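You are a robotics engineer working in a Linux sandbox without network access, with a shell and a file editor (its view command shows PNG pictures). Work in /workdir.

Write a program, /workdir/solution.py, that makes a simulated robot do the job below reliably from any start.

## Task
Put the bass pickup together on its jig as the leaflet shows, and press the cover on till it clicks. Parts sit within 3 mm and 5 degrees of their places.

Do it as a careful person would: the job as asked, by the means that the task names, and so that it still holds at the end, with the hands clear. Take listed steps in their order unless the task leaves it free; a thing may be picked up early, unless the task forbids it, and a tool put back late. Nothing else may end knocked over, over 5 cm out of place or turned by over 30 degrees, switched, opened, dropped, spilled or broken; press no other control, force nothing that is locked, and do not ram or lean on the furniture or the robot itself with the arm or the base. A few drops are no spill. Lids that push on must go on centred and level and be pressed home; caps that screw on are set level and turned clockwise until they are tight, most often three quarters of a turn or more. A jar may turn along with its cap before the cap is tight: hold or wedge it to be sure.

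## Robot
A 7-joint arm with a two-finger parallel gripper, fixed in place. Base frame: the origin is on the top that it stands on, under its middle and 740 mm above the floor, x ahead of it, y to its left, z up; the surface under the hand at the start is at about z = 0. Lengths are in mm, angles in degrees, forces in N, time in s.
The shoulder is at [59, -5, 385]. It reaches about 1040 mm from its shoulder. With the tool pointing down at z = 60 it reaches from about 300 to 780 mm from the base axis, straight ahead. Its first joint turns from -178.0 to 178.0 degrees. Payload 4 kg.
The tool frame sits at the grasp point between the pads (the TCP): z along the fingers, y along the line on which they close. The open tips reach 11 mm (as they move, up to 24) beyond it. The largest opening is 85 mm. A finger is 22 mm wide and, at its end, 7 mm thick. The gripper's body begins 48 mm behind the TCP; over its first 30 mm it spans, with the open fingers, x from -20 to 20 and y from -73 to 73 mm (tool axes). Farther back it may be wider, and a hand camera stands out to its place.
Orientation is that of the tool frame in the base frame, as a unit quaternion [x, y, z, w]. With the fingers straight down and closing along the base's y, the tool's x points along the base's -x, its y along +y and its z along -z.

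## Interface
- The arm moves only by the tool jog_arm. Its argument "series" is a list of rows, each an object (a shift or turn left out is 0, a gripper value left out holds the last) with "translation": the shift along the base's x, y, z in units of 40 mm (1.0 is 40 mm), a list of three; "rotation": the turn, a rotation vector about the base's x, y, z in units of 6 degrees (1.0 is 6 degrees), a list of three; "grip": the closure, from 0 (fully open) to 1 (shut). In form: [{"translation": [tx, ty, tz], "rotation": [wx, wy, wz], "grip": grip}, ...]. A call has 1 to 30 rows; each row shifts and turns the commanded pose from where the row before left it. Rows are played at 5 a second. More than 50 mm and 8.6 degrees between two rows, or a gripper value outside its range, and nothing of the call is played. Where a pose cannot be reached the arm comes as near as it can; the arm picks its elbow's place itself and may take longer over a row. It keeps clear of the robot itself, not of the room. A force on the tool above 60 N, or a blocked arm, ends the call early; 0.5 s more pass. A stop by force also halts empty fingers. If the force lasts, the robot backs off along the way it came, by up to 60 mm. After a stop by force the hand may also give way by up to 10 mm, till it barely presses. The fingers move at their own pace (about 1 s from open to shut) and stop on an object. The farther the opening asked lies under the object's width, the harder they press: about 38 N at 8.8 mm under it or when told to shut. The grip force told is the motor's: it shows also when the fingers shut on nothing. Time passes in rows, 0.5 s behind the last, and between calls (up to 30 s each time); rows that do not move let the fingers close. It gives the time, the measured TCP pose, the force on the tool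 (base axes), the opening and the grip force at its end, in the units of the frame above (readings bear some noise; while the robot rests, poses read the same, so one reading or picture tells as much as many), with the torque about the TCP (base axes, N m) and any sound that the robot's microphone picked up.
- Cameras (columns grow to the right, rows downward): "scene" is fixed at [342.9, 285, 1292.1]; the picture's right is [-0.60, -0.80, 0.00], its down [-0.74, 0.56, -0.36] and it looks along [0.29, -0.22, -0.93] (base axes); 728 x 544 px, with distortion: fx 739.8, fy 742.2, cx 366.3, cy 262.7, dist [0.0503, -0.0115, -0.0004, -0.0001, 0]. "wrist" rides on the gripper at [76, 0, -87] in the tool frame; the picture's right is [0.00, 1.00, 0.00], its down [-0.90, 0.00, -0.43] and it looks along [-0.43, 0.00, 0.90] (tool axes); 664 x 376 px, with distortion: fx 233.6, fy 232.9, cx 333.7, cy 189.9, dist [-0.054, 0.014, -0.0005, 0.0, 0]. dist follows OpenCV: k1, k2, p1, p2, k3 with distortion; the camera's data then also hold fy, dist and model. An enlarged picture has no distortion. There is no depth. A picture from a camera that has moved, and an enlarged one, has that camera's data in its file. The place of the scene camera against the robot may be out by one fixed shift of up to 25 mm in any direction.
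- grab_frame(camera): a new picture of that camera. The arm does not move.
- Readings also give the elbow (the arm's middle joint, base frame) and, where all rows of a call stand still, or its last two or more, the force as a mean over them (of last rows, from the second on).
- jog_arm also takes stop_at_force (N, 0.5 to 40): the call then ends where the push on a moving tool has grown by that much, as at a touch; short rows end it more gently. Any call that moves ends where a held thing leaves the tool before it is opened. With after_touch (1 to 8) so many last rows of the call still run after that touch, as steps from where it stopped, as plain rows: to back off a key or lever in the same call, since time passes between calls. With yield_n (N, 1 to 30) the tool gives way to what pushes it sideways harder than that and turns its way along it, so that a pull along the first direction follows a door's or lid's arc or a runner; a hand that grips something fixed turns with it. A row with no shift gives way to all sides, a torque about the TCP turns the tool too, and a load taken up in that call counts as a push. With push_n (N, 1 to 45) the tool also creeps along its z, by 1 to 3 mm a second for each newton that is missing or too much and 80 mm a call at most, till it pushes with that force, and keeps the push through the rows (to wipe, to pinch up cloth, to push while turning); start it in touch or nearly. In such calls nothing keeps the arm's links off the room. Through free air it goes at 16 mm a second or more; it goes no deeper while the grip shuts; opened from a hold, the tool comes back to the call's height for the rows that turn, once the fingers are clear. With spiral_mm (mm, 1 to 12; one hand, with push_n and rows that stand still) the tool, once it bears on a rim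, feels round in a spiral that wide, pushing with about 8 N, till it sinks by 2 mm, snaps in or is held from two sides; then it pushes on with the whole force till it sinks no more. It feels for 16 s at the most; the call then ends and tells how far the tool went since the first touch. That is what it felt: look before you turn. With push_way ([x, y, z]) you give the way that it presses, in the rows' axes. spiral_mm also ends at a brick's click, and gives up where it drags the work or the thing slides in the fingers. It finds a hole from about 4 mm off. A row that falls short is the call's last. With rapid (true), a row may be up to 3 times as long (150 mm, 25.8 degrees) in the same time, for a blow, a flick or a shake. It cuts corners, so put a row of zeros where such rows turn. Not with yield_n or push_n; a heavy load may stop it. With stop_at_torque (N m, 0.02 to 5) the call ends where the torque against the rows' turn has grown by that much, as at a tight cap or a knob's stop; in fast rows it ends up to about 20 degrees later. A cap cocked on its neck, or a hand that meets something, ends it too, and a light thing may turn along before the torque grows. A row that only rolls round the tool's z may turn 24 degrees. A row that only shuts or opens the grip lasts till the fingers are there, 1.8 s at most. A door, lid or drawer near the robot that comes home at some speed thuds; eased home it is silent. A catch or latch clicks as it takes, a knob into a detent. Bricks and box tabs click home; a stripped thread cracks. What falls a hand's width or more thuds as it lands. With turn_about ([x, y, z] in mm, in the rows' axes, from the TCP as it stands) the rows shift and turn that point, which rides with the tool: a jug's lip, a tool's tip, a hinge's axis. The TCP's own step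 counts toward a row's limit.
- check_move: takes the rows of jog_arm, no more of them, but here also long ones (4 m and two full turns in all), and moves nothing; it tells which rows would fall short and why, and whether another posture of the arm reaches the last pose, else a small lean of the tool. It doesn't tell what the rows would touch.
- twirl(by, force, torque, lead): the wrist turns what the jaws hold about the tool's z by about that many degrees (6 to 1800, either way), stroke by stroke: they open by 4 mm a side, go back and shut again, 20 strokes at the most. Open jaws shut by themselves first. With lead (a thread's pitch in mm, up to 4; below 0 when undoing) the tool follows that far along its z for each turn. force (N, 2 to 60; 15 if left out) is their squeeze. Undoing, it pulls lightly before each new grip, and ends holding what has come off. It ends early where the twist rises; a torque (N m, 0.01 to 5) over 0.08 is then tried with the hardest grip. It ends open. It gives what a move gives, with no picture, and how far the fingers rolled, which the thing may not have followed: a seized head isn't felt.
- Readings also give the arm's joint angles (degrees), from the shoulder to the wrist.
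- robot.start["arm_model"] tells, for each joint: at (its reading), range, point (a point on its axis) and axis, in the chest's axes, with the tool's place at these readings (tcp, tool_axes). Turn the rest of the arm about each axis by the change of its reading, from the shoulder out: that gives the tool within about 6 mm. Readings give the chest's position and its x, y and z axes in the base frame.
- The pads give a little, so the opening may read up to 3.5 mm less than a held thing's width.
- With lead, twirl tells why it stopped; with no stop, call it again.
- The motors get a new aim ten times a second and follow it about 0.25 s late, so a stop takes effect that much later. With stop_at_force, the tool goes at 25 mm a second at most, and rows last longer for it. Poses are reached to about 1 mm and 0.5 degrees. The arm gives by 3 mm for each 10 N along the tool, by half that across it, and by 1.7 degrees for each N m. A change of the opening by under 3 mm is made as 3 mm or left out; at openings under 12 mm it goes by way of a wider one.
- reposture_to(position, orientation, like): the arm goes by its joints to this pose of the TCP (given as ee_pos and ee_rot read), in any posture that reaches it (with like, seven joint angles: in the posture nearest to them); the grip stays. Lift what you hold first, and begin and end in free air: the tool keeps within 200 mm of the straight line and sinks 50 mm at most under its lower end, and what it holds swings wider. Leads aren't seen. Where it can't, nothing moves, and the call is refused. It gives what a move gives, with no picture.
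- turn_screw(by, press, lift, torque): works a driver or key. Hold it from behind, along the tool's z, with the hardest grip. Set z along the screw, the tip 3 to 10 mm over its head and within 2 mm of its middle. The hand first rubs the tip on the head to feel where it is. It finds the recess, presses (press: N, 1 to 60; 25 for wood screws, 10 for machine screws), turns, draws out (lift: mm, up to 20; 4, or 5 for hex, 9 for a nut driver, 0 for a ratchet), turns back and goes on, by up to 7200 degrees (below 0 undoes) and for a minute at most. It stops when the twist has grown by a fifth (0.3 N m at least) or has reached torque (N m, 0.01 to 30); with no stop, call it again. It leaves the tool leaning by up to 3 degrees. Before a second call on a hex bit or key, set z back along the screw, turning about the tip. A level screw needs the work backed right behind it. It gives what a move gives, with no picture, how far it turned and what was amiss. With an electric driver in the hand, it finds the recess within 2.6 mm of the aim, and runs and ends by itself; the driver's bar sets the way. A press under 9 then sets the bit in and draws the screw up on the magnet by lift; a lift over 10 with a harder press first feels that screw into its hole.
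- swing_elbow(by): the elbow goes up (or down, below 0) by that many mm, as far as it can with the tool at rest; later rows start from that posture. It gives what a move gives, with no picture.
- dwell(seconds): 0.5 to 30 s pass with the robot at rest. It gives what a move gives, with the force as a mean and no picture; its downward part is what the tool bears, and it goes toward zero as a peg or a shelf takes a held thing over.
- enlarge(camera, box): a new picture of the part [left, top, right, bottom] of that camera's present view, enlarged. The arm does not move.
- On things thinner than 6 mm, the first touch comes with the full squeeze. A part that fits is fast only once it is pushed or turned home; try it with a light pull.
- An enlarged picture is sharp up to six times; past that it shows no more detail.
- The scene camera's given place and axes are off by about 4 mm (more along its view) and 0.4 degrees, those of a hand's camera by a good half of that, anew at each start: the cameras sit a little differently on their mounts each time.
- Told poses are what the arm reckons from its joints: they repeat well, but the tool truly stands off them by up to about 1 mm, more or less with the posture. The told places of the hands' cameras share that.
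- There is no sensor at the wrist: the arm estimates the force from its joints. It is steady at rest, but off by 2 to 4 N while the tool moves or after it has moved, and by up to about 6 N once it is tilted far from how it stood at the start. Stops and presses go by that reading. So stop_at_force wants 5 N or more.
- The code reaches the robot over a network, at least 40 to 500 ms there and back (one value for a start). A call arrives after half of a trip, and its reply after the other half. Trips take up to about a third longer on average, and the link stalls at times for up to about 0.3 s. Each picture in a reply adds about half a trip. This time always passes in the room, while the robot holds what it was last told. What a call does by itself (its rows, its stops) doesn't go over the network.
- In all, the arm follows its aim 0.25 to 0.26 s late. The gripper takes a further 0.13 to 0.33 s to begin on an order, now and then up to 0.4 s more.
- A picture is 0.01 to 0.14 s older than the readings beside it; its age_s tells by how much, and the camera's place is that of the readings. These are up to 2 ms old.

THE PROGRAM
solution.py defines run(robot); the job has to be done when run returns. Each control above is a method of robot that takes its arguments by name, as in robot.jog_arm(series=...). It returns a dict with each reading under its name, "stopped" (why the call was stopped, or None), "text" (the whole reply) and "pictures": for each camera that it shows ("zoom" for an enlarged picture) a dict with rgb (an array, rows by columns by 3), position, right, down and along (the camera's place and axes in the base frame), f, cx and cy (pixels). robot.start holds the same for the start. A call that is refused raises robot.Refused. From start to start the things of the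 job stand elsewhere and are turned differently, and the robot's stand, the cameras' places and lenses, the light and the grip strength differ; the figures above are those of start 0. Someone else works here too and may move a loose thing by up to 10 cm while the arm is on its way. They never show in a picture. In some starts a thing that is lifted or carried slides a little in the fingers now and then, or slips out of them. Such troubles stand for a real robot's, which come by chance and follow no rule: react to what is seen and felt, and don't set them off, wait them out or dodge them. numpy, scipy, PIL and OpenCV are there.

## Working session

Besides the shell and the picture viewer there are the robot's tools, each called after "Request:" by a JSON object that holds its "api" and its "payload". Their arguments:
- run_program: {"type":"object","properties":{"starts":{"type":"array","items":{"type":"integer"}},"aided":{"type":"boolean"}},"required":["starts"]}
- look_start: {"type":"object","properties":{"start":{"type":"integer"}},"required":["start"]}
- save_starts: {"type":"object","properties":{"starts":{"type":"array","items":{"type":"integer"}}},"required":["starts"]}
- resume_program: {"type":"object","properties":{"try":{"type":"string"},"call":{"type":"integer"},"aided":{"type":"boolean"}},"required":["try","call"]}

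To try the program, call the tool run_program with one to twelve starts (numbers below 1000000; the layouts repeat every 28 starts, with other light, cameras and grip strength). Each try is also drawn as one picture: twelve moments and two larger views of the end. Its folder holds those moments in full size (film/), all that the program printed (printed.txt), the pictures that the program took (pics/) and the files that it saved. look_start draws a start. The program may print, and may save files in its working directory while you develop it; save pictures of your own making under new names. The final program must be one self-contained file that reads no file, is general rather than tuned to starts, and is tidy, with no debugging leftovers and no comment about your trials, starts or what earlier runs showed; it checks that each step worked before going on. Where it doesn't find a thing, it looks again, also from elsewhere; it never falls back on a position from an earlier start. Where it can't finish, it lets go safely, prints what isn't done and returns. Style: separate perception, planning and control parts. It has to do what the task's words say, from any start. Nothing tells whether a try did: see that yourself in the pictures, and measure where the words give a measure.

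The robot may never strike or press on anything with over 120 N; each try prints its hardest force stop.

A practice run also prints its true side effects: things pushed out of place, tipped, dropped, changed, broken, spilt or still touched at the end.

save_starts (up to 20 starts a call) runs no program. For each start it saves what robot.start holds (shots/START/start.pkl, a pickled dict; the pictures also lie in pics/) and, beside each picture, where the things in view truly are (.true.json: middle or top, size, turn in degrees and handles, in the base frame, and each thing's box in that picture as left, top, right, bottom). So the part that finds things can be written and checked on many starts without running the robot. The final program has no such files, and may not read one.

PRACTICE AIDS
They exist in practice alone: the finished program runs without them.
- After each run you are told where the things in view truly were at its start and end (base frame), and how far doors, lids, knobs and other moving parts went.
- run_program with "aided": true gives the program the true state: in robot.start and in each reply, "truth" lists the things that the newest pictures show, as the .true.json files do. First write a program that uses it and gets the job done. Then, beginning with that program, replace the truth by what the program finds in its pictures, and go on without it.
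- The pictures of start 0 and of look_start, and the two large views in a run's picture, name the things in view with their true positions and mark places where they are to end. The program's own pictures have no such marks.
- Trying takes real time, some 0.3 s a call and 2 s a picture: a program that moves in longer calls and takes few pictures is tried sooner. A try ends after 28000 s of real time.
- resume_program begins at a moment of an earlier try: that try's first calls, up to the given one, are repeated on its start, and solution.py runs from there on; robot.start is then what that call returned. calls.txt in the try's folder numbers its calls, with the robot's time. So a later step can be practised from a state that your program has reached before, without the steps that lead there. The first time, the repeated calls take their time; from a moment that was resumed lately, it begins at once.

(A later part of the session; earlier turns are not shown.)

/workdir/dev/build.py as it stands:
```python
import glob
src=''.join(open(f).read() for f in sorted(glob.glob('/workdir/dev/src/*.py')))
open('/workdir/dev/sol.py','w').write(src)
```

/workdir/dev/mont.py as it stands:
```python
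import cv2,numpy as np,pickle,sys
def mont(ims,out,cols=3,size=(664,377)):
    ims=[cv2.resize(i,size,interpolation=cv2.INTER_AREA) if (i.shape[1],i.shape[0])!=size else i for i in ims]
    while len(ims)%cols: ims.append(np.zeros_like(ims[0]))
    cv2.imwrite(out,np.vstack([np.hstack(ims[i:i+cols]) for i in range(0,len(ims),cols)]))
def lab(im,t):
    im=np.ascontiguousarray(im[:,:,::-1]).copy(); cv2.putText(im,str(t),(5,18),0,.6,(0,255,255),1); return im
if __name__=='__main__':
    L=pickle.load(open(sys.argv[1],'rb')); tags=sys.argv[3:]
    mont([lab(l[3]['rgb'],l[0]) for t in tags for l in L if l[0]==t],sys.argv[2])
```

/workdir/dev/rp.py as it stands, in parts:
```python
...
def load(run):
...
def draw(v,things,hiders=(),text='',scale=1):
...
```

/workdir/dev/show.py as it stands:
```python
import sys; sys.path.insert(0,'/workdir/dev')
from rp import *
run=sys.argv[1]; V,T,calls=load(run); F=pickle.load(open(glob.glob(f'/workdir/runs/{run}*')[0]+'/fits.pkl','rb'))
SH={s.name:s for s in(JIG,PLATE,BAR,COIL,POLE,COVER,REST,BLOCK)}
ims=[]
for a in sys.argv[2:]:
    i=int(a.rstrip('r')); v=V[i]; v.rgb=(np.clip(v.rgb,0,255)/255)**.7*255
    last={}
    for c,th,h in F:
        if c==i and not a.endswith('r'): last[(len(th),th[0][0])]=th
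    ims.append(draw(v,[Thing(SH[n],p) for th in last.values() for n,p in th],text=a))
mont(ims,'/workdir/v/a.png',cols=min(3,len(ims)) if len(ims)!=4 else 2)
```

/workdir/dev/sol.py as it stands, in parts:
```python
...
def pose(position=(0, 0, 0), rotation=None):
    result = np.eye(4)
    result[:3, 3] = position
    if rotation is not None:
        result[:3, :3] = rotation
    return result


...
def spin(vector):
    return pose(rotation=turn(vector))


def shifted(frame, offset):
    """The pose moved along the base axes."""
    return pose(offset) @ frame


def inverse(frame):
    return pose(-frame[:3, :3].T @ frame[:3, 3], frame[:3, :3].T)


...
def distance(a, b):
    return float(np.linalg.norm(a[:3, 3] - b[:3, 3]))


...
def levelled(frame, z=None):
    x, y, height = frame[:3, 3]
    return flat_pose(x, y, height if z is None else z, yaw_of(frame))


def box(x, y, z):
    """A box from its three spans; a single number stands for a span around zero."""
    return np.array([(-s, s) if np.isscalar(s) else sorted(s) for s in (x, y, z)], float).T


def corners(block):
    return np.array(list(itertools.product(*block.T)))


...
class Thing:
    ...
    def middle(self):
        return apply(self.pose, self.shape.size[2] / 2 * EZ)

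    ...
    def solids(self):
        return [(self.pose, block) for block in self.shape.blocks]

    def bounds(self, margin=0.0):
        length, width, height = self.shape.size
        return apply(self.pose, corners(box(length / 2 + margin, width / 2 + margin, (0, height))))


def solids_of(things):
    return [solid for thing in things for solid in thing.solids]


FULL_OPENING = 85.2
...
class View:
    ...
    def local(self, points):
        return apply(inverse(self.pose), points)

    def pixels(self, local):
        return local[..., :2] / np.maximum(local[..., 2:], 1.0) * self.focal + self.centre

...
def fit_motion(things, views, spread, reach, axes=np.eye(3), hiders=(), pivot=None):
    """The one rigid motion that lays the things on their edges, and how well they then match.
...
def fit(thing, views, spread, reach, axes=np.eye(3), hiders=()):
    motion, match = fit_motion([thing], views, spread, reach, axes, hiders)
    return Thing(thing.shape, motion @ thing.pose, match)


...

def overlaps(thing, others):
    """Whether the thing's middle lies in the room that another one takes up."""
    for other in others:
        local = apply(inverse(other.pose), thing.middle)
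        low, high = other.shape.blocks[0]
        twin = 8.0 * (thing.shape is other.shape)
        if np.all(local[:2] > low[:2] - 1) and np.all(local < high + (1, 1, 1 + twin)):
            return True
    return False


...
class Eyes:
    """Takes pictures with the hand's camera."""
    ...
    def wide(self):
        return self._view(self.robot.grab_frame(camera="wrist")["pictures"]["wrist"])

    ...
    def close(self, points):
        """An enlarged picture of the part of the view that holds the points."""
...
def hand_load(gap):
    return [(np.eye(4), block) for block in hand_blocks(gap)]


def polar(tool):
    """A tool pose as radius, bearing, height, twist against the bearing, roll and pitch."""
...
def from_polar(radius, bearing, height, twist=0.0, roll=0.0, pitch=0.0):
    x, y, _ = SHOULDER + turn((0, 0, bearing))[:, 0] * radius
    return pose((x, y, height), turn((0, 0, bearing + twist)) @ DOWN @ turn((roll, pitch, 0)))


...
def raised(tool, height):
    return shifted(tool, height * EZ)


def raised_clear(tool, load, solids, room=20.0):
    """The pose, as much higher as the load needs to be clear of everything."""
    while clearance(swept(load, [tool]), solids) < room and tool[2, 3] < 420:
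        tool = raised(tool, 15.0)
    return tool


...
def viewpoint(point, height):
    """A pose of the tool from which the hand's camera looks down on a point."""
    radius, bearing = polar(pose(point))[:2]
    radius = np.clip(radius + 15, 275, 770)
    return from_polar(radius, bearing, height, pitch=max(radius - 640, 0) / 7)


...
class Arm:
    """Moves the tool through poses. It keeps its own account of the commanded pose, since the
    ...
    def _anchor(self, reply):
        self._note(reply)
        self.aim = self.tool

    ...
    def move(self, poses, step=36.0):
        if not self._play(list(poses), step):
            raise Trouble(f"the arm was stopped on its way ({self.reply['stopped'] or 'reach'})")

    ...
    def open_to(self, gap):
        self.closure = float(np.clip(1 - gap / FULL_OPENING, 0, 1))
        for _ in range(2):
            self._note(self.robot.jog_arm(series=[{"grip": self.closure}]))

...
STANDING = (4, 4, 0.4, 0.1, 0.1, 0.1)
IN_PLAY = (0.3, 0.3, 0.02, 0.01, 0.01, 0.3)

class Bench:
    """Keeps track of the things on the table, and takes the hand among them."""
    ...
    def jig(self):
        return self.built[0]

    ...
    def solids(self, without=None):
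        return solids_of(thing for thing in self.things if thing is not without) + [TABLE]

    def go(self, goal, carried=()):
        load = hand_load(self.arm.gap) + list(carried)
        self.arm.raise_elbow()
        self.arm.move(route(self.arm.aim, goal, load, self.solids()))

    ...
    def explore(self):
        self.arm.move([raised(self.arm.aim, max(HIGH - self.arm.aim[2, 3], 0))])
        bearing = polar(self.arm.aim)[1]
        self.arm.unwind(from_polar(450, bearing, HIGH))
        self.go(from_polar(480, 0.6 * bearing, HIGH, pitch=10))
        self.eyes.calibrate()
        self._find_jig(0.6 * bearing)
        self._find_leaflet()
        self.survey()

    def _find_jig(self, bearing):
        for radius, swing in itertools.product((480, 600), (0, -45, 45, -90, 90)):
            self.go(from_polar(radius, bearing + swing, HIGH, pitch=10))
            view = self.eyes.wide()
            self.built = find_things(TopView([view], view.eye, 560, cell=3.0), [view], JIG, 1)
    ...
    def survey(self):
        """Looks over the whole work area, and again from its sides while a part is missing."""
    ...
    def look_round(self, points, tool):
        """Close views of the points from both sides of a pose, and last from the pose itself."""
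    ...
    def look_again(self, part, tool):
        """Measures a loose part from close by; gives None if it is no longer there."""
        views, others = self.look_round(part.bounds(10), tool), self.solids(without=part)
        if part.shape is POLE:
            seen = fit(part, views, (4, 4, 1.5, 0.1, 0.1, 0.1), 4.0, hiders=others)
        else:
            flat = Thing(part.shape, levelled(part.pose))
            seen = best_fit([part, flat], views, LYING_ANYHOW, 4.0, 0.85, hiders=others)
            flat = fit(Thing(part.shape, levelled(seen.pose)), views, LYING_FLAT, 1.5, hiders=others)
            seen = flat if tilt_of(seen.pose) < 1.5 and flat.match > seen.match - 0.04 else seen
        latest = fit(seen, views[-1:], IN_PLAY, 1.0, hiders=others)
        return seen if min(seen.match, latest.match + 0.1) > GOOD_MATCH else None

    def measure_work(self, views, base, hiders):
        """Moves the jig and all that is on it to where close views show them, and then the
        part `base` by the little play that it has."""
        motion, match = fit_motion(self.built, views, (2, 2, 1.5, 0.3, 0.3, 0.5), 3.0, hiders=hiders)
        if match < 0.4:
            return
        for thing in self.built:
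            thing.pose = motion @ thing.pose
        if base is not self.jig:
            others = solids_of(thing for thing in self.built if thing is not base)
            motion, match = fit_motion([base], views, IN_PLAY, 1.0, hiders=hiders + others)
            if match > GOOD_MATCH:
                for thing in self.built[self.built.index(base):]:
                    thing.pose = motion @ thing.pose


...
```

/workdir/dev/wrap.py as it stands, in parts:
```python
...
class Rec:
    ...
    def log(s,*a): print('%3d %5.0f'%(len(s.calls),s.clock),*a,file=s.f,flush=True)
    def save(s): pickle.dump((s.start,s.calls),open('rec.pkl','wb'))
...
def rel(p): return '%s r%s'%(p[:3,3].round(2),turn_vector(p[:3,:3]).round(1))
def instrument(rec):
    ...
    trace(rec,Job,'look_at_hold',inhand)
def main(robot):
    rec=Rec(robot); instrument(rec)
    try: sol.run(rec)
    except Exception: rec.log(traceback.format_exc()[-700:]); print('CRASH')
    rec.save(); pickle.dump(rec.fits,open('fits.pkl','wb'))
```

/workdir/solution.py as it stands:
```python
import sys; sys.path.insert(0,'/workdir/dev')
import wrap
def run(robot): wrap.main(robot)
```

View /workdir/v/a.png

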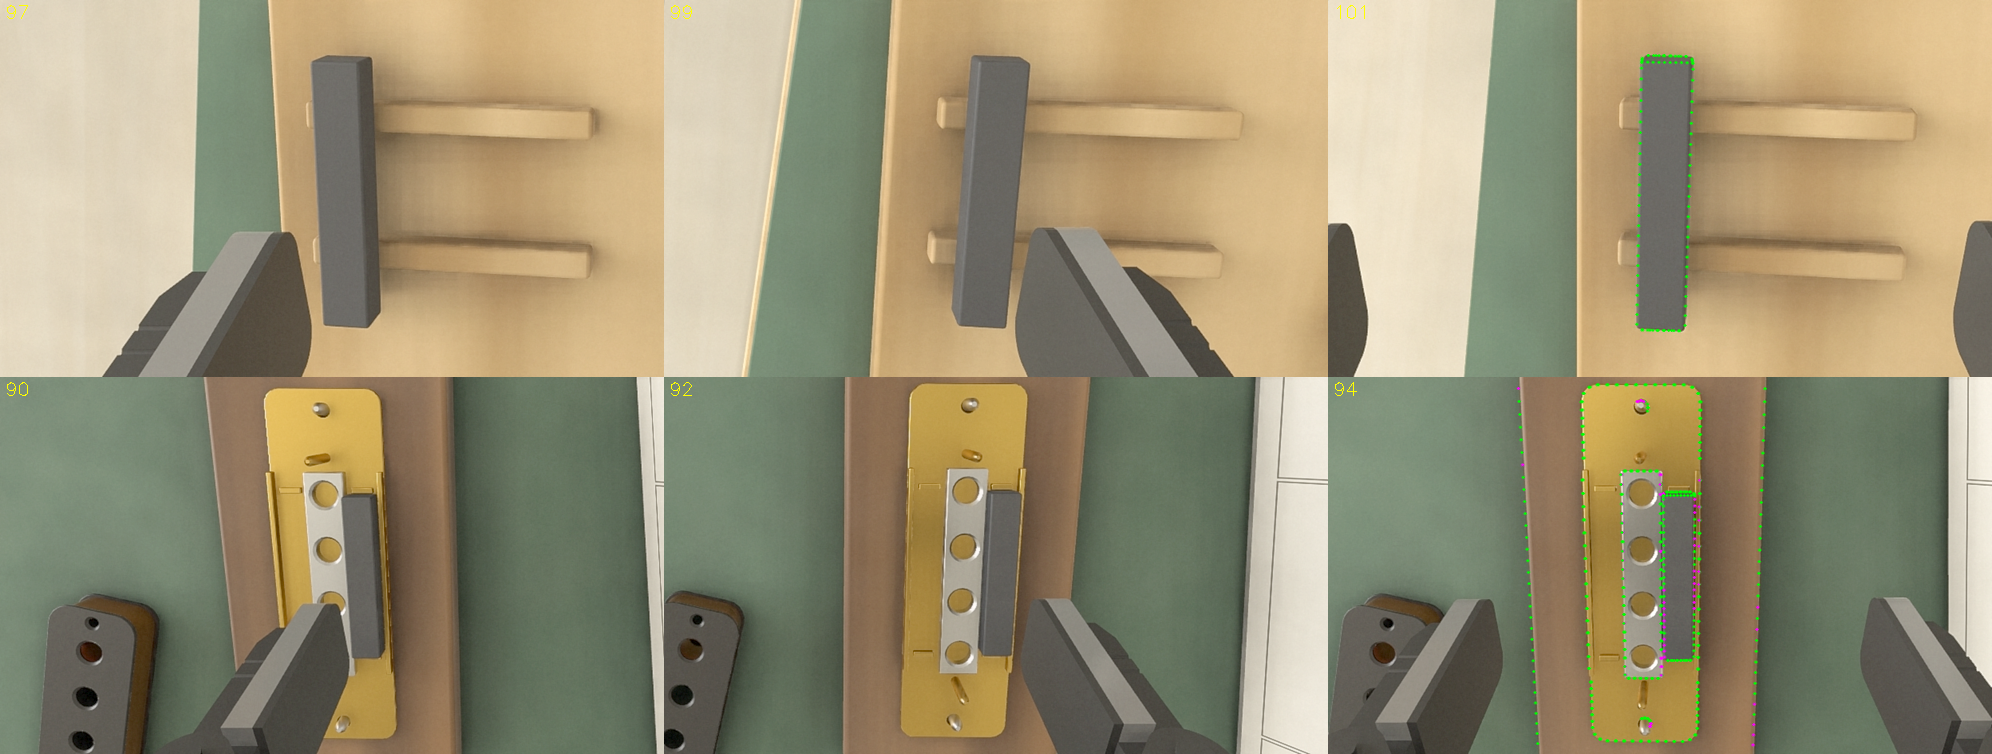

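```bash
cd /workdir/dev; cat > ed.py <<'E'
import os
D='/workdir/dev/src/'
def _f(f): return D+[x for x in os.listdir(D) if x.startswith(str(f))][0]
def sub(f,a,b):
    f=_f(f); s=open(f).read(); assert s.count(a)==1,(f,a,s.count(a)); open(f,'w').write(s.replace(a,b))
def between(f,a,b,new):
    f=_f(f); s=open(f).read(); i=s.index(a); j=s.index(b,i) if b else len(s); open(f,'w').write(s[:i]+new+s[j:])
E
python3 - <<'E'
from ed import *
sub(35,'def overlaps','''def plainest(thing, views, hiders=()):
    """A fitted thing as level, or else as only sloping lengthwise, unless it matches worse so."""
    level = levelled(thing.pose)
    slope = -np.degrees(np.arcsin(thing.pose[2, 0]))
    for start, pitch in ((level, 0.01), (level @ spin((0, slope, 0)), 5.0)):
        start = shifted(start, thing.middle - Thing(thing.shape, start).middle)
        plain = fit(Thing(thing.shape, start), views, (3, 3, 3, 0.01, pitch, 3), 1.5, level[:3, :3], hiders)
        if plain.match > thing.match - 0.06:
            return plain
    return thing


def overlaps''')
between(70,'            flat = fit(Thing(part.shape, levelled(seen.pose))','        latest =','''            seen = plainest(seen, views, others)
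''')
sub(70,'''        motion, match = fit_motion(self.built, views, (2, 2, 1.5, 0.3, 0.3, 0.5), 3.0, hiders=hiders)
''','''        depth = 1.5 if distance(views[0].pose, views[-1].pose) > 20 else 0.01
        motion, match = fit_motion(self.built, views, (2, 2, depth, 0.001, 0.001, 0.5), 3.0, hiders=hiders)
''')
sub(70,'''        self.survey()

    def _find_jig''','''        self.survey()
        self.jig.pose = levelled(self.jig.pose)
        station = raised_clear(viewpoint(self.jig.middle, 110), hand_load(FULL_OPENING), self.solids())
        self.measure_work(self.look_round(self.jig.bounds(5), station), self.jig, [])

    def _find_jig''')
sub(70,'IN_PLAY = (0.3, 0.3, 0.02, 0.01, 0.01, 0.3)','IN_PLAY = (0.3, 0.3, 0.005, 0.001, 0.001, 0.3)')
s=open('wrap.py').read()
s=s.replace("def main(robot):\n    rec=Rec(robot); instrument(rec)\n","""class Enough(BaseException): pass
def main(robot,limit=99):
    rec=Rec(robot); instrument(rec); n=[0]
    def pr(*a):
        print(*a); rec.log('PRINT',*a); n[0]+=1
        if n[0]>limit: raise Enough()
    sol.print=pr
""").replace("    except Exception: rec.log","    except Enough: pass\n    except Exception: rec.log")
open('wrap.py','w').write(s)
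E
python3 build.py; sed -i 's/wrap.main(robot)/wrap.main(robot,2)/' ../solution.py
```

```text
(no output)
```

Request:
{"api": "run_program", "payload": {"starts": [2], "aided": true}}

```text
start 2: the program ran to its end; ended at 707 s after 484 calls; force stops 0; side effects: none; picture: runs/016_start2/film.png
truly, at the start (base frame, mm): pickup base plate middle [688.0, 2.0, 9.0], turned 128.0 degrees; ferrite bar middle [835.0, 26.0, 18.0], turned -174.0 degrees; ferrite bar middle [831.0, 66.0, 18.0], turned -174.0 degrees; pole piece middle [393.0, 28.0, 13.0], turned -28.0 degrees; pole piece middle [556.0, 66.0, 13.0], turned -69.0 degrees; pole piece middle [509.0, -192.0, 13.0], turned -126.0 degrees; pole piece middle [421.0, -208.0, 13.0], turned 153.0 degrees; wound coil middle [584.0, -36.0, 7.0], turned 167.0 degrees; pickup cover middle [383.0, -119.0, 12.0], turned 170.0 degrees; leaflet middle [684.0, -345.0, 133.0], turned -174.0 degrees; drilled block middle [482.0, 58.0, 7.0], turned 173.0 degrees
truly, at the end (base frame, mm): pickup base plate middle [645.0, -140.0, 29.0], turned -180.0 degrees; pole piece middle [636.0, -140.0, 35.0], turned -34.0 degrees; pole piece middle [674.0, -140.0, 35.0], turned -72.0 degrees; pole piece middle [655.0, -140.0, 35.0], turned -101.0 degrees; pole piece middle [617.0, -140.0, 35.0], turned -169.0 degrees; wound coil middle [646.0, -140.0, 37.0], turned 180.0 degrees; pickup cover middle [645.0, -140.0, 34.0], turned 180.0 degrees; leaflet middle [684.0, -345.0, 133.0], turned -174.0 degrees; parts rest middle [837.0, 11.0, 8.0], turned -174.0 degrees; drilled block middle [482.0, 58.0, 7.0], turned 173.0 degrees
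second ferrite bar: the ferrite bar does not go in; trying again
```

```bash
cd /workdir; grep -v fit_motion runs/016_start2/log.txt | cut -c1-170 | sed -n '9,200p' | grep -v 'install\|home_in\|shut'
```

```text
 52    94 feel 1.2 off [ 0.1 -0.3  1.2] F [-2.7, -0.4, 5.0] gap 12.9
 63   110 check True pla[20.0, 37.0]
 64   110 choose first ferrite bar cost 2.6 open 22 polar [771.   2.  43.   4.  -0.  10.] hold [-4.3  0.  30.1]
 70   120 look_again ferrite bar [834.6  25.2  13.7] yaw 5.9 tilt 0.0 m0.99 | err [-0.4 -0.8 -0.3] y-0.1 t0 foot [14.0, 22.0] moved 1.1
 76   129 feel 0.5 off [-0.2  0.1  0.5] F [0.1, -0.2, 1.1] gap 21.7
 82   137 look_at_hold held [-1.    0.45 30.71] r[ 0.  -9.8  0.2] truth: dxy [-1.4  0.7] foot 31.9 vs [33.0, 41.0] tilt 1
 92   150 feel 1.0 off [ 0.3 -0.2  1. ] F [-0.3, -1.1, 2.8] gap 9.9
103   165 check True pla[20.0, 37.0] bar[22.0, 30.0]
104   165 choose second ferrite bar cost 3.2 open 22 polar [776.   5.  42.   2.   2.  13.] hold [ 1.7  0.  30.6]
110   176 look_again ferrite bar [830.5  65.1  13.9] yaw 5.8 tilt 0.0 m0.99 | err [-0.5 -0.9 -0.1] y-0.2 t0 foot [14.0, 22.0] moved 2.6
119   189 feel -0.2 off [ 0.3 -0.1 -0.2] F [0.6, -0.3, 0.8] gap 21.7
125   197 look_at_hold held [-8.8   0.03 29.12] r[ -0.1 -16.1   0.3] truth: dxy [-0.2  0.9] foot 31.4 vs [32.0, 40.0] tilt 0
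135   211 feel 1.6 off [ 0.4 -0.1  1.6] F [1.0, -0.6, 2.4] gap 9.9
146   226 check False pla[20.0, 37.0] bar[22.0, 30.0] bar[22.0, 30.0]
147   226 choose second ferrite bar cost 3.3 open 22 polar [597. -12.  51.  12.   0.   3.] hold [-2.1  0.  29.5]
153   236 look_again ferrite bar [ 644.4 -128.8   21.5] yaw 0.4 tilt 5.0 m0.81 | err [-0.3 -0.8 -0.5] y0.4 t0 foot [22.0, 30.0] moved 0.6
159   244 feel -0.7 off [ 0.2 -0.3 -0.8] F [0.2, -0.6, 0.9] gap 21.7
165   251 look_at_hold held [-0.33 -0.36 29.86] r[-0.  -5.4 -0.1] truth: dxy [ 0.5 -0.2] foot 32.7 vs [31.0, 44.0] tilt 5
172   261 EVENT jog_arm {'stop_at_force': 8.0} | stopped in row 4: the force on the tool changed by as much a | ee_pos: [641.7, -129.2, 53.4] ; finger_gap: 9.9
172   261 feel 3.5 off [0.6 0.1 3.5] F [1.1, -0.5, 2.4] gap 9.9
175   262 look_at_hold held [-0.34 -0.24 29.85] r[-0.1 -5.8  0.1] truth: dxy [0.5 0.8] foot 33.5 vs [32.0, 45.0] tilt 5
185   276 EVENT jog_arm {'stop_at_force': 8.0} | stopped in row 4: the force on the tool changed by as much a | ee_pos: [641.7, -129.0, 53.4] ; finger_gap: 9.9
185   276 feel 3.5 off [1.1 0.1 3.5] F [1.0, -1.7, 1.8] gap 9.9
188   277 look_at_hold held [-0.52 -0.23 29.77] r[-0.1 -6.3  0.1] truth: dxy [0.6 0.7] foot 33.4 vs [32.0, 44.0] tilt 4
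198   291 EVENT jog_arm {'stop_at_force': 8.0} | stopped in row 4: the force on the tool changed by as much a | ee_pos: [641.0, -129.2, 54.5] ; finger_gap: 9.9
198   291 feel 4.7 off [ 0.3 -0.1  4.7] F [-0.8, -0.3, 0.7] gap 9.9
199   292 PRINT second ferrite bar: the ferrite bar does not go in; trying again
210   307 check False pla[20.0, 37.0] bar[22.0, 30.0] bar[20.0, 28.0]
219   318 search [ 643. -129.   34.] -> ferrite bar [ 642.7 -110.8   21.2] yaw 176.9 tilt 1.7 m0.95 | err [-0.4 -0.7  1.2] y-0.1 t180 foot [20.0, 28.0]
220   318 choose second ferrite bar cost 2.5 open 22 polar [593. -11.  50.   8.  -1.   1.] hold [ 0.   0.  28.6]
226   328 look_again ferrite bar [ 642.3 -111.    20.4] yaw 176.7 tilt 0.0 m0.98 | err [-0.7 -1.   0.4] y-0.3 t180 foot [20.0, 28.0] moved 0.9
232   337 feel -0.2 off [ 0.2  0.1 -0.2] F [0.5, -0.2, 0.8] gap 22.4
238   343 look_at_hold held [-0.08 -0.06 28.95] r[-0.   0.5  0.1] truth: dxy [-1.1  0.5] foot 34.6 vs [34.0, 43.0] tilt 179
248   357 feel 1.9 off [0.4 0.1 1.9] F [-1.3, 0.7, 2.0] gap 9.9
259   372 check True pla[20.0, 37.0] bar[22.0, 30.0] bar[22.0, 30.0]
260   372 choose coil on its posts cost 2.0 open 52 polar [525.  -4.  26. -10.  -7.   0.] hold [ 0.   0.  26.5]
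266   382 look_again coil [582.9 -36.9  -0.1] yaw 166.3 tilt 0.2 m0.86 | err [-1.  -0.9 -0.3] y-0.7 t0 foot [0.0, 14.0] moved 0.9
267   382 choose coil on its posts cost 0.0 open 52 polar [524.  -4.  26. -10.  -0.  -0.] hold [ 0.   0.  26.5]
273   391 look_again coil [583.3 -37.2   0.4] yaw 166.4 tilt 0.0 m0.87 | err [-0.7 -1.2  0.2] y-0.6 t0 foot [0.0, 14.0] moved 0.6
279   400 feel 0.1 off [ 0.2 -0.5  0.1] F [-0.2, 0.5, 0.0] gap 52.4
285   408 look_at_hold held [-0.79  0.08 26.9 ] r[-0.  -0.4  0. ] truth: dxy [-0.8  0.9] foot 45.2 vs [45.0, 60.0] tilt 0
292   418 feel 1.5 off [ 0.  -0.   1.5] F [-0.5, 0.8, 3.3] gap 31.9
303   433 check True pla[20.0, 37.0] bar[22.0, 30.0] bar[22.0, 30.0] coi[30.0, 44.0]
304   433 choose pole piece 1 cost 0.0 open 26 polar [416. -30.  43.   0.  -0.   0.] hold [ 0.  0. 43.]
310   444 look_again pole piece [ 419.8 -208.4    0.4] yaw -0.0 tilt 0.0 m0.91 | err [-1.2 -0.5  0.4] y27.0 t0 foot [0.0, 26.0] moved 0.7
319   457 feel -0.3 off [ 0.4  0.1 -0.3] F [0.0, -0.3, 1.6] gap 25.8
325   465 look_at_hold held [-0.42  0.   42.72] r[-0.  -0.2 -0. ] truth: dxy [-0.4  0.2] foot 50.7 vs [51.0, 77.0] tilt 0
332   476 feel 2.0 off [ 0.2 -0.1  2. ] F [-2.2, -0.7, 3.9] gap 8.0
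343   491 check True pla[20.0, 37.0] bar[22.0, 30.0] bar[22.0, 30.0] pie[22.0, 48.0] coi[30.0, 44.0]
344   491 choose pole piece 2 cost 0.0 open 26 polar [333.   5.  43.  -5.   0.  -0.] hold [ 0.  0. 43.]
350   502 look_again pole piece [392.1  27.4   0.5] yaw -0.0 tilt 0.0 m0.85 | err [-0.9 -0.6  0.5] y28.0 t0 foot [0.0, 26.0] moved 0.8
356   512 feel -0.5 off [-0.3 -0.  -0.5] F [0.5, -0.6, 0.1] gap 26.2
362   520 look_at_hold held [ 0.31  0.   42.59] r[-0. -0. -0.] truth: dxy [-0.7  0.2] foot 51.3 vs [51.0, 77.0] tilt 0
366   528 feel 1.5 off [0.6 0.2 1.5] F [-1.0, -0.1, 4.5] gap 8.0
377   543 check True pla[20.0, 37.0] bar[22.0, 30.0] bar[22.0, 30.0] pie[22.0, 48.0] pie[22.0, 48.0] coi[30.0, 44.0]
378   543 choose pole piece 3 cost 0.0 open 26 polar [487. -23.  43.  -7.  -0.  -0.] hold [ 0.  0. 43.]
384   553 look_again pole piece [ 507.7 -192.2    0.1] yaw 0.0 tilt 0.0 m0.91 | err [-1.3 -0.2  0.1] y-54.0 t0 foot [0.0, 26.0] moved 0.2
390   562 feel -0.9 off [-0.5  0.3 -0.9] F [-0.1, -0.9, 1.6] gap 25.8
396   569 look_at_hold held [ 0.43  0.   42.28] r[-0.  -0.1 -0. ] truth: dxy [-0.6  1.1] foot 50.8 vs [51.0, 77.0] tilt 0
403   580 feel 1.1 off [-0.1 -0.2  1.1] F [0.1, -0.6, 3.6] gap 8.0
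414   596 check True pla[20.0, 37.0] bar[22.0, 30.0] bar[22.0, 30.0] pie[22.0, 48.0] pie[22.0, 48.0] pie[22.0, 48.0] coi[30.0, 44.0]
415   596 choose pole piece 4 cost 0.0 open 26 polar [499.   7.  43.  -7.   0.  -0.] hold [ 0.  0. 43.]
421   606 look_again pole piece [554.9  64.9   0.4] yaw 0.0 tilt 0.0 m0.89 | err [-1.1 -1.1  0.4] y69.0 t0 foot [0.0, 26.0] moved 0.7
427   615 feel 0.4 off [0.6 0.2 0.4] F [-0.9, -0.5, 1.6] gap 25.5
433   623 look_at_hold held [-0.66  0.   43.38] r[-0.  -0.1 -0. ] truth: dxy [-1.4  0.6] foot 50.9 vs [51.0, 77.0] tilt 0
437   630 feel 1.2 off [-0.2  0.3  1.2] F [-2.2, -1.1, 3.6] gap 8.0
448   646 check True pla[20.0, 37.0] bar[22.0, 30.0] bar[22.0, 30.0] pie[22.0, 48.0] pie[22.0, 48.0] pie[22.0, 48.0] pie[22.0, 48.0] coi[30.0, 44.0]
449   646 choose cover pressed on cost 0.0 open 62 polar [343. -20.  31.  10.   0.   0.] hold [ 0.   0.  30.2]
455   658 look_again cover [ 381.8 -119.5    0.6] yaw 170.3 tilt 0.0 m0.98 | err [-1.2 -0.5  0.8] y0.3 t0 foot [0.0, 24.0] moved 0.8
461   668 feel 0.7 off [ 0.1 -0.2  0.7] F [-1.9, -0.5, 1.3] gap 62.3
467   676 look_at_hold held [-0.34 -0.02 31.32] r[-0.  -0.5 -0.2] truth: dxy [-0.8  0.2] foot 55.0 vs [54.0, 79.0] tilt 0
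471   684 feel 3.1 off [ 0.2 -0.   3.1] F [-0.1, -0.8, 4.3] gap 43.3
472   688 press False z 52.9 F [-11.3, 2.5, 29.9]
483   704 check True pla[20.0, 37.0] bar[22.0, 30.0] bar[22.0, 30.0] pie[22.0, 48.0] pie[22.0, 48.0] pie[22.0, 48.0] pie[22.0, 48.0] coi[30.0, 44.0] cov[22.0, 47.0]
```

```bash
cd /workdir; grep fit_motion runs/016_start2/log.txt | awk '$1==146||$1==153||$1==259||$1==303||$1==325||$1==343||$1==448||$1==467||$1==483' | cut -c10-100; cd dev; python3 - <<'E'
from rp import *
V,T,calls=load('016_start2')
for i in (471,472): print([l for l in calls[i-1][2]['text'].split('\n') if l.split(':')[0] not in ('chest position','chest axes','elbow','joint angles')])
print([t for t in calls[482][2]['truth'] if 'cover' in t['name']])
E
python3 show.py 016_start2 324r 325r 343r 144 146 483r
```

```text
 fit_motion e bar*3 m0.89 d[-0.12 -0.04 -0.13] r[-0. -0. -0.]
 fit_motion plate*1 m0.95 d[ 0.05 -0.02  0.  ] r[ 0. -0. -0.]
 fit_motion e bar*1 m0.77 d[-0.12 -0.05  0.28] r[ 0.3  2.2 -0.5]
 fit_motion e bar*1 m0.79 d[ 0.67  0.17 -0.22] r[-0.1  2.6  0.4]
 fit_motion e bar*1 m0.75 d[ 0.56 -0.13 -0.81] r[ 6.4  5.4 -0.8]
 fit_motion e bar*1 m0.63 d[0.39 0.08 0.41] r[0.  0.  0.2]
 fit_motion e bar*1 m0.81 d[-0.08  0.09 -0.18] r[-0.   0.2  0.4]
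 fit_motion e bar*1 m0.83 d[-0.07  0.06  0.  ] r[0. 0. 0.]
 fit_motion e bar*3 m0.83 d[0.38 0.04 0.29] r[-0.  -0.  -0.1]
 fit_motion plate*1 m0.94 d[ 0.08  0.01 -0.  ] r[-0. -0. -0.]
 fit_motion e bar*1 m0.74 d[-0.26 -0.25 -0.47] r[0.  0.  0.1]
 fit_motion e bar*4 m0.86 d[ 0.18  0.11 -0.53] r[ 0.  -0.   0.1]
 fit_motion plate*1 m0.81 d[-0.25 -0.07  0.  ] r[0. 0. 0.]
 fit_motion coil*1 m0.89 d[0.27 0.05 0.28] r[-0.7  0.2 -0.4]
 fit_motion piece*1 m0.83 d[-0.27  0.08 -0.02] r[-0.1 -0.3 -0. ]
 fit_motion coil*5 m0.94 d[ 0.06 -0.    0.  ] r[-0.  -0.   0.1]
 fit_motion coil*1 m0.90 d[-0.01  0.04  0.  ] r[-0.  0. -0.]
 fit_motion coil*5 m0.89 d[ 0.07 -0.17  0.28] r[ 0.   0.  -0.1]
 fit_motion coil*1 m0.87 d[-0.   -0.02  0.  ] r[-0.   0.   0.1]
 fit_motion piece*1 m0.69 d[-0.06  0.19  0.21] r[-0. -0.  0.]
 fit_motion piece*8 m0.80 d[-0.18  0.11  0.22] r[-0.  -0.   0.2]
 fit_motion coil*1 m0.88 d[-0.    0.36  0.  ] r[-0.  0.  0.]
 fit_motion piece*1 m0.77 d[-0.09 -0.07 -0.02] r[ 0. -0. -0.]
 fit_motion cover*1 m0.94 d[-0.02 -0.02  0.19] r[-0.  -0.2 -0.2]
 fit_motion piece*9 m0.97 d[-0.13 -0.16 -0.  ] r[ 0.   0.  -0.2]
 fit_motion coil*1 m0.90 d[-0.2 -0.   0. ] r[-0. -0. -0.]
 fit_motion piece*9 m0.81 d[ 0.64  0.04 -0.16] r[0.  0.  0.1]
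 fit_motion coil*1 m0.00 d[0. 0. 0.] r[0. 0. 0.]
 fit_motion cover*1 m0.97 d[ 0.18 -0.27  0.15] r[ 0.1  0.5 -0.5]
['clock: 684.4', 'ee_pos: [644.1, -140.6, 55.1]', 'ee_rot: [1.0, -0.006, 0.002, 0.0]', 'wrist_force: [-0.1, -0.8, 4.3]', 'wrist_torque: [0.12, 0.18, -0.02]', 'finger_gap: 43.3', 'finger_force: 31.6', "joints allow a turn about the tool's z of: [220.0, -200.0]"]
['clock: 688.3', 'ee_pos: [645.0, -140.9, 52.9]', 'ee_rot: [1.0, -0.005, 0.007, 0.0]', 'wrist_force: [-11.3, 2.5, 29.9]', 'mean force: [-10.42, 2.91, 27.24]', 'wrist_torque: [0.05, -0.05, 0.09]', 'finger_gap: 42.9', 'finger_force: 31.3', "joints allow a turn about the tool's z of: [220.0, -200.0]", 'heard: snap']
[{'name': 'pickup cover', 'centre': [645.0, -140.0, 34.0], 'size': [97.0, 43.0, 24.0], 'yaw': 180.0, 'tilt': 0, 'foot_top_z': [22.0, 47.0]}]
```

View /workdir/v/a.png

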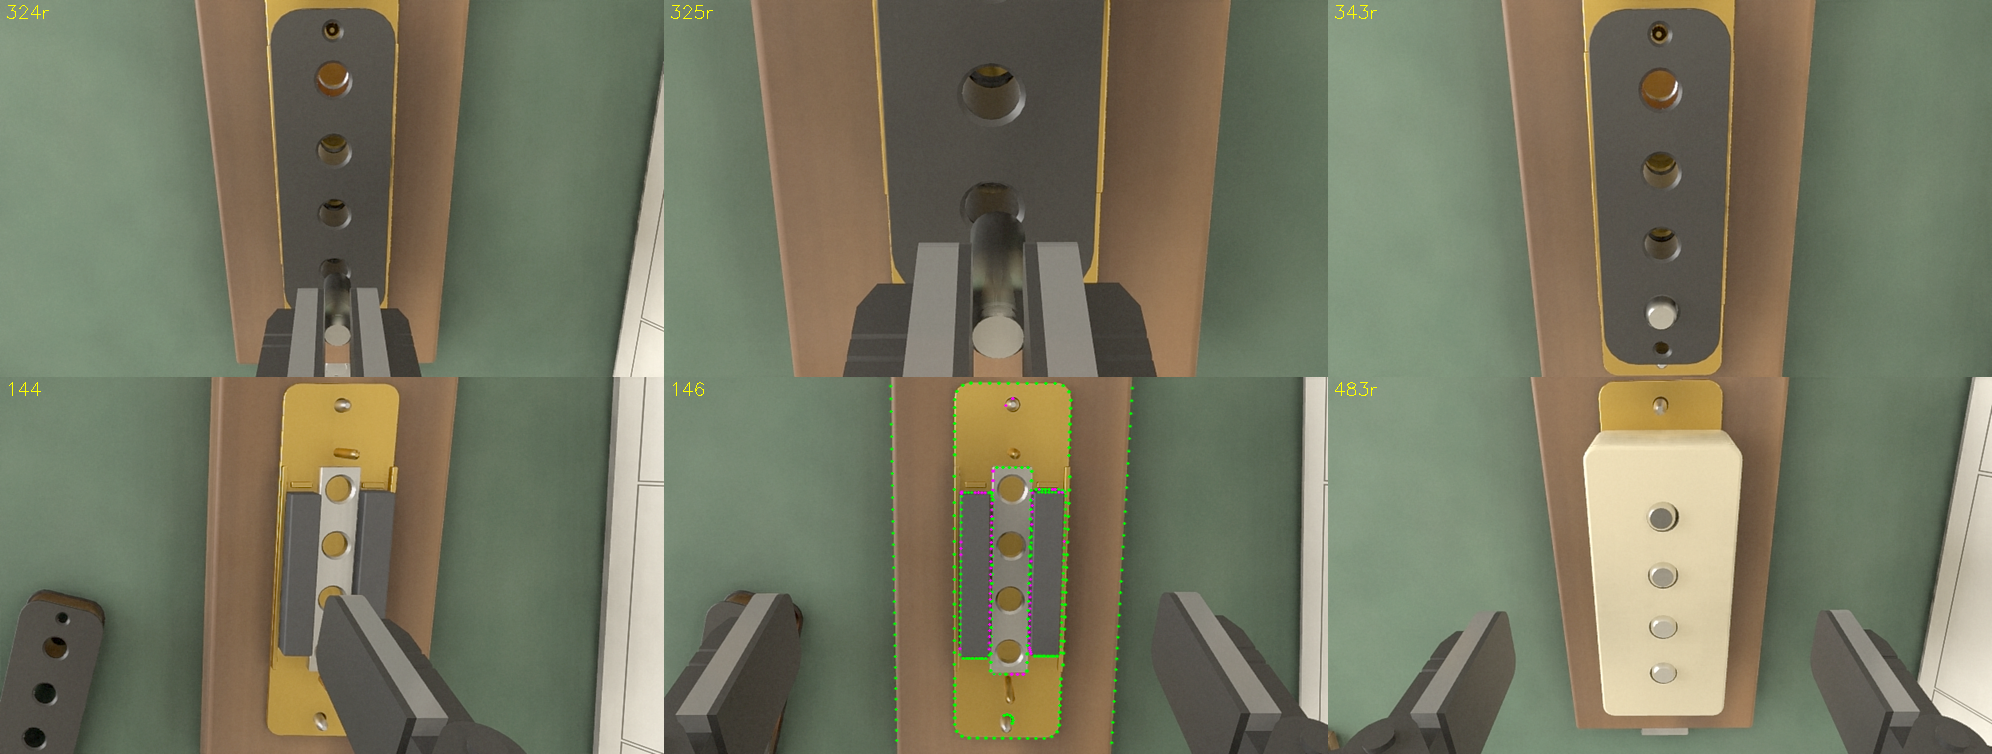

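```bash
cd /workdir/dev; cat > t2.py <<'E'
from rp import *
run='016_start2'
V,T,calls=load(run); F=pickle.load(open(glob.glob(f'/workdir/runs/{run}*')[0]+'/fits.pkl','rb'))
SH={s.name:s for s in(JIG,PLATE,BAR,COIL,POLE,COVER,REST,BLOCK)}
f=[x for x in F if x[0]==146]
built=[Thing(SH[n],p) for n,p in f[0][1]]; built[1].pose=f[1][1][0][1]
seat=built[1].pose@pose((0,POCKET_OFFSET,2))
views=[V[i] for i in (142,144,146)]
h=solids_of(built)
b=fit(Thing(BAR,seat),views,IN_PLAY,1.5,seat[:3,:3],h); print(b.match,rel(inverse(seat)@b.pose))
ims=[]
for v in views:
    v.rgb=(np.clip(v.rgb,0,255)/255)**.7*255
    im=draw(v,[b],h,scale=4); c=(v.pixels(v.local(built[1].middle[None]))[0]*4).astype(int)
    ims.append(im[c[1]-450:c[1]+450,c[0]-260:c[0]+260])
cv2.imwrite('../v/a.png',np.hstack(ims))
E
python3 t2.py
```

```text
0.7139060869318471 [-0.53 -0.2  -0.  ] r[0. 0. 0.]
```

View /workdir/v/a.png

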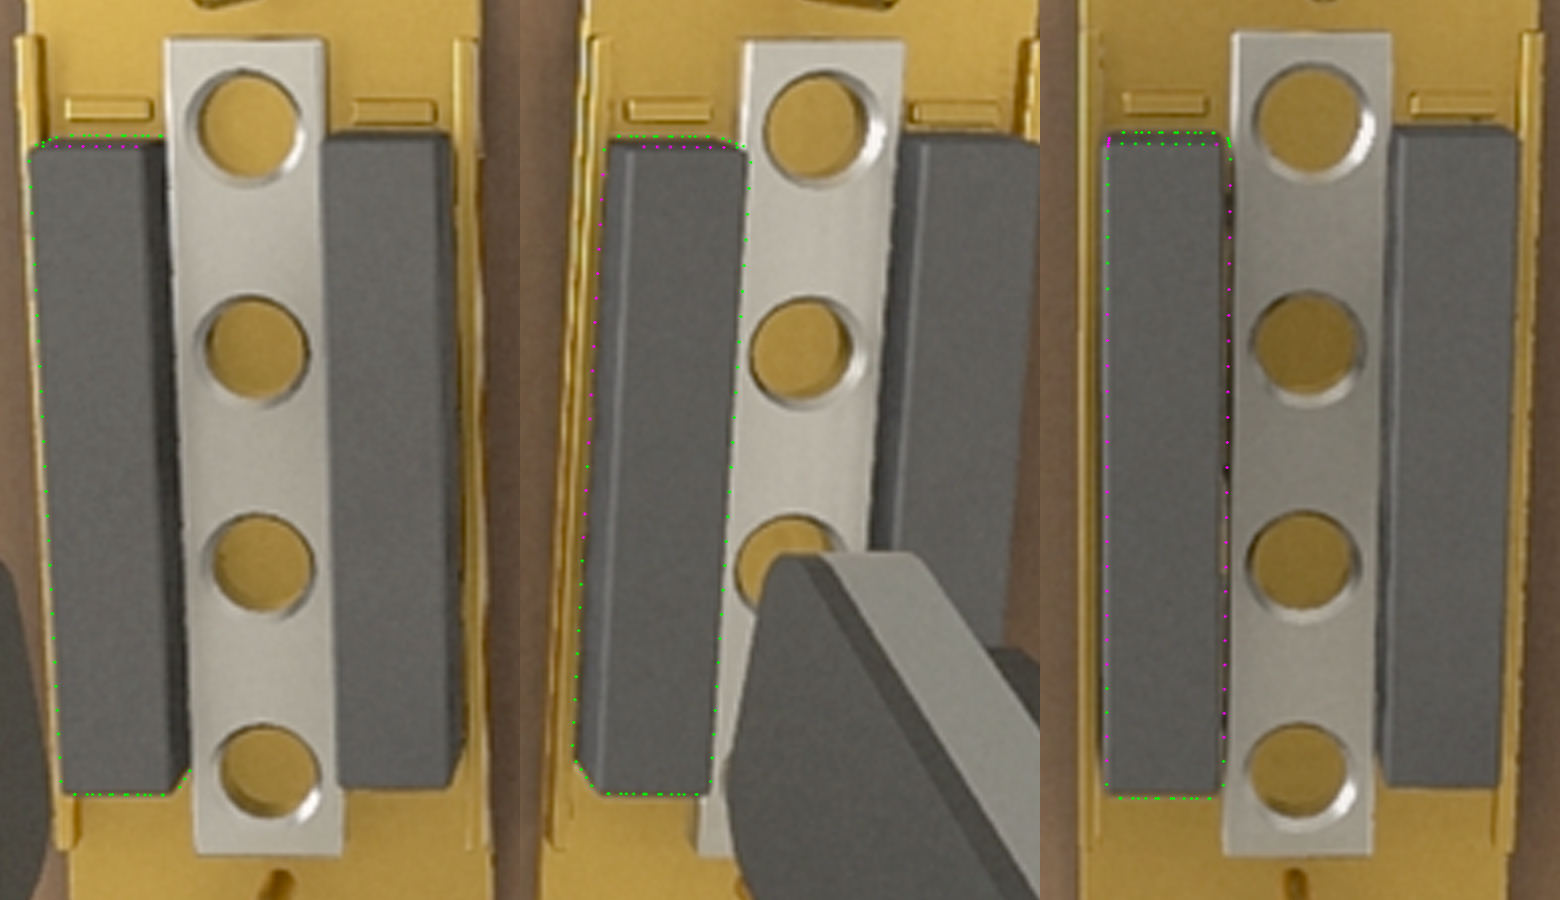

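```bash
cd /workdir; cat > solution.py <<'E'
import sys; sys.path.insert(0,'/workdir/dev')
import wrap
from wrap import *
def run(robot):
    rec=Rec(robot); arm=Arm(rec); arm.closure=1.0
    r=rec.grab_frame(camera='wrist'); rec.start=dict(rec.start,pictures=r['pictures'])
    eyes=Eyes(rec,arm); eyes.mount=np.load('/workdir/runs/016_start2/mount.npy'); np.save('mount.npy',eyes.mount)
    arm.move([raised(arm.aim,15)])
    rows=[{'translation':[0.3,0.4,0],'grip':1 if i<3 else .7} for i in range(7)]
    arm._anchor(rec.jog_arm(series=rows)); arm.open_to(85); arm.move([raised(arm.aim,80)])
    t=[k for k in rec.grab_frame(camera='wrist')['truth'] if k['name']=='pole piece']; print(t)
    k=max(t,key=lambda k:k['tilt']%180); p=np.array(k['centre'])
    b=Bench(arm,eyes)
    for tw in (0,70):
      radius,bearing=polar(pose(p))[:2]
      for side in (-1,1,0):
        g=viewpoint(from_polar(radius,bearing+np.degrees(side*80/radius),0)[:3,3],160)@spin((0,0,tw))
        b.go(g); eyes.wide(); eyes.close(p+corners(box(25,25,5))); print(len(rec.calls))
    rec.save()
E
```

```text
(no output)
```

Request:
{"api": "resume_program", "payload": {"try": "016_start2", "call": 322, "aided": true}}

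```text
start 2: the program ran to its end; ended at 494 s after 25 calls; force stops 0; side effects: none; picture: runs/017_start2/film.png
truly, at the start (base frame, mm): pickup base plate middle [688.0, 2.0, 9.0], turned 128.0 degrees; ferrite bar middle [835.0, 26.0, 18.0], turned -174.0 degrees; ferrite bar middle [831.0, 66.0, 18.0], turned -174.0 degrees; pole piece middle [393.0, 28.0, 13.0], turned -28.0 degrees; pole piece middle [556.0, 66.0, 13.0], turned -69.0 degrees; pole piece middle [509.0, -192.0, 13.0], turned -126.0 degrees; pole piece middle [421.0, -208.0, 13.0], turned 153.0 degrees; wound coil middle [584.0, -36.0, 7.0], turned 167.0 degrees; pickup cover middle [383.0, -119.0, 12.0], turned 170.0 degrees; leaflet middle [684.0, -345.0, 133.0], turned -174.0 degrees; drilled block middle [482.0, 58.0, 7.0], turned 173.0 degrees
truly, at the end (base frame, mm): pickup base plate middle [645.0, -140.0, 29.0], turned -180.0 degrees; ferrite bar middle [645.0, -152.0, 26.0], turned -180.0 degrees; ferrite bar middle [644.0, -128.0, 26.0], turned -180.0 degrees; pole piece middle [393.0, 28.0, 13.0], turned -28.0 degrees; pole piece middle [556.0, 66.0, 13.0], turned -69.0 degrees; pole piece middle [509.0, -192.0, 13.0], turned -126.0 degrees; pole piece middle [457.0, -129.0, 4.0], turned -148.0 degrees; wound coil middle [645.0, -140.0, 37.0], turned 180.0 degrees; pickup cover middle [383.0, -119.0, 12.0], turned 170.0 degrees; drilled block middle [482.0, 58.0, 7.0], turned 173.0 degrees; leaflet middle [684.0, -345.0, 133.0], turned -174.0 degrees; black pickup middle [105.0, -225.0, 13.0], turned -178.0 degrees; parts rest middle [837.0, 11.0, 8.0], turned -174.0 degrees
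[{'name': 'pole piece', 'centre': [393.0, 28.0, 13.0], 'size': [8.0, 8.0, 26.0], 'yaw': -28.0, 'tilt': 0, 'foot_top_z': [0.0, 26.0]}, {'name': 'pole piece', 'centre': [556.0, 66.0, 13.0], 'size': [8.0, 8.0, 26.0], 'yaw': -69.0, 'tilt': 0, 'foot_top_z': [0.0, 26.0]}, {'name': 'pole piece', 'centre': [509.0, -192.0, 13.0], 'size': [8.0, 8.0, 26.0], 'yaw': -126.0, 'tilt': 0, 'foot_top_z': [0.0, 26.0]}, {'name': 'pole piece', 'centre': [457.0, -129.0, 4.0], 'size': [8.0, 8.0, 26.0], 'yaw': -148.0, 'tilt': 90, 'foot_top_z': [-1.0, 9.0]}]
10
13
16
19
22
25
```

```bash
cd /workdir/dev; python3 - <<'E'
from rp import *
V,T,calls=load('017_start2')
ims=[lab(np.clip(V[i].rgb,0,255).astype(np.uint8),i) for i in (10,16,19,25,15,24)]
mont(ims,'../v/a.png',cols=3,size=(500,284))
E
```

```text
(no output)
```

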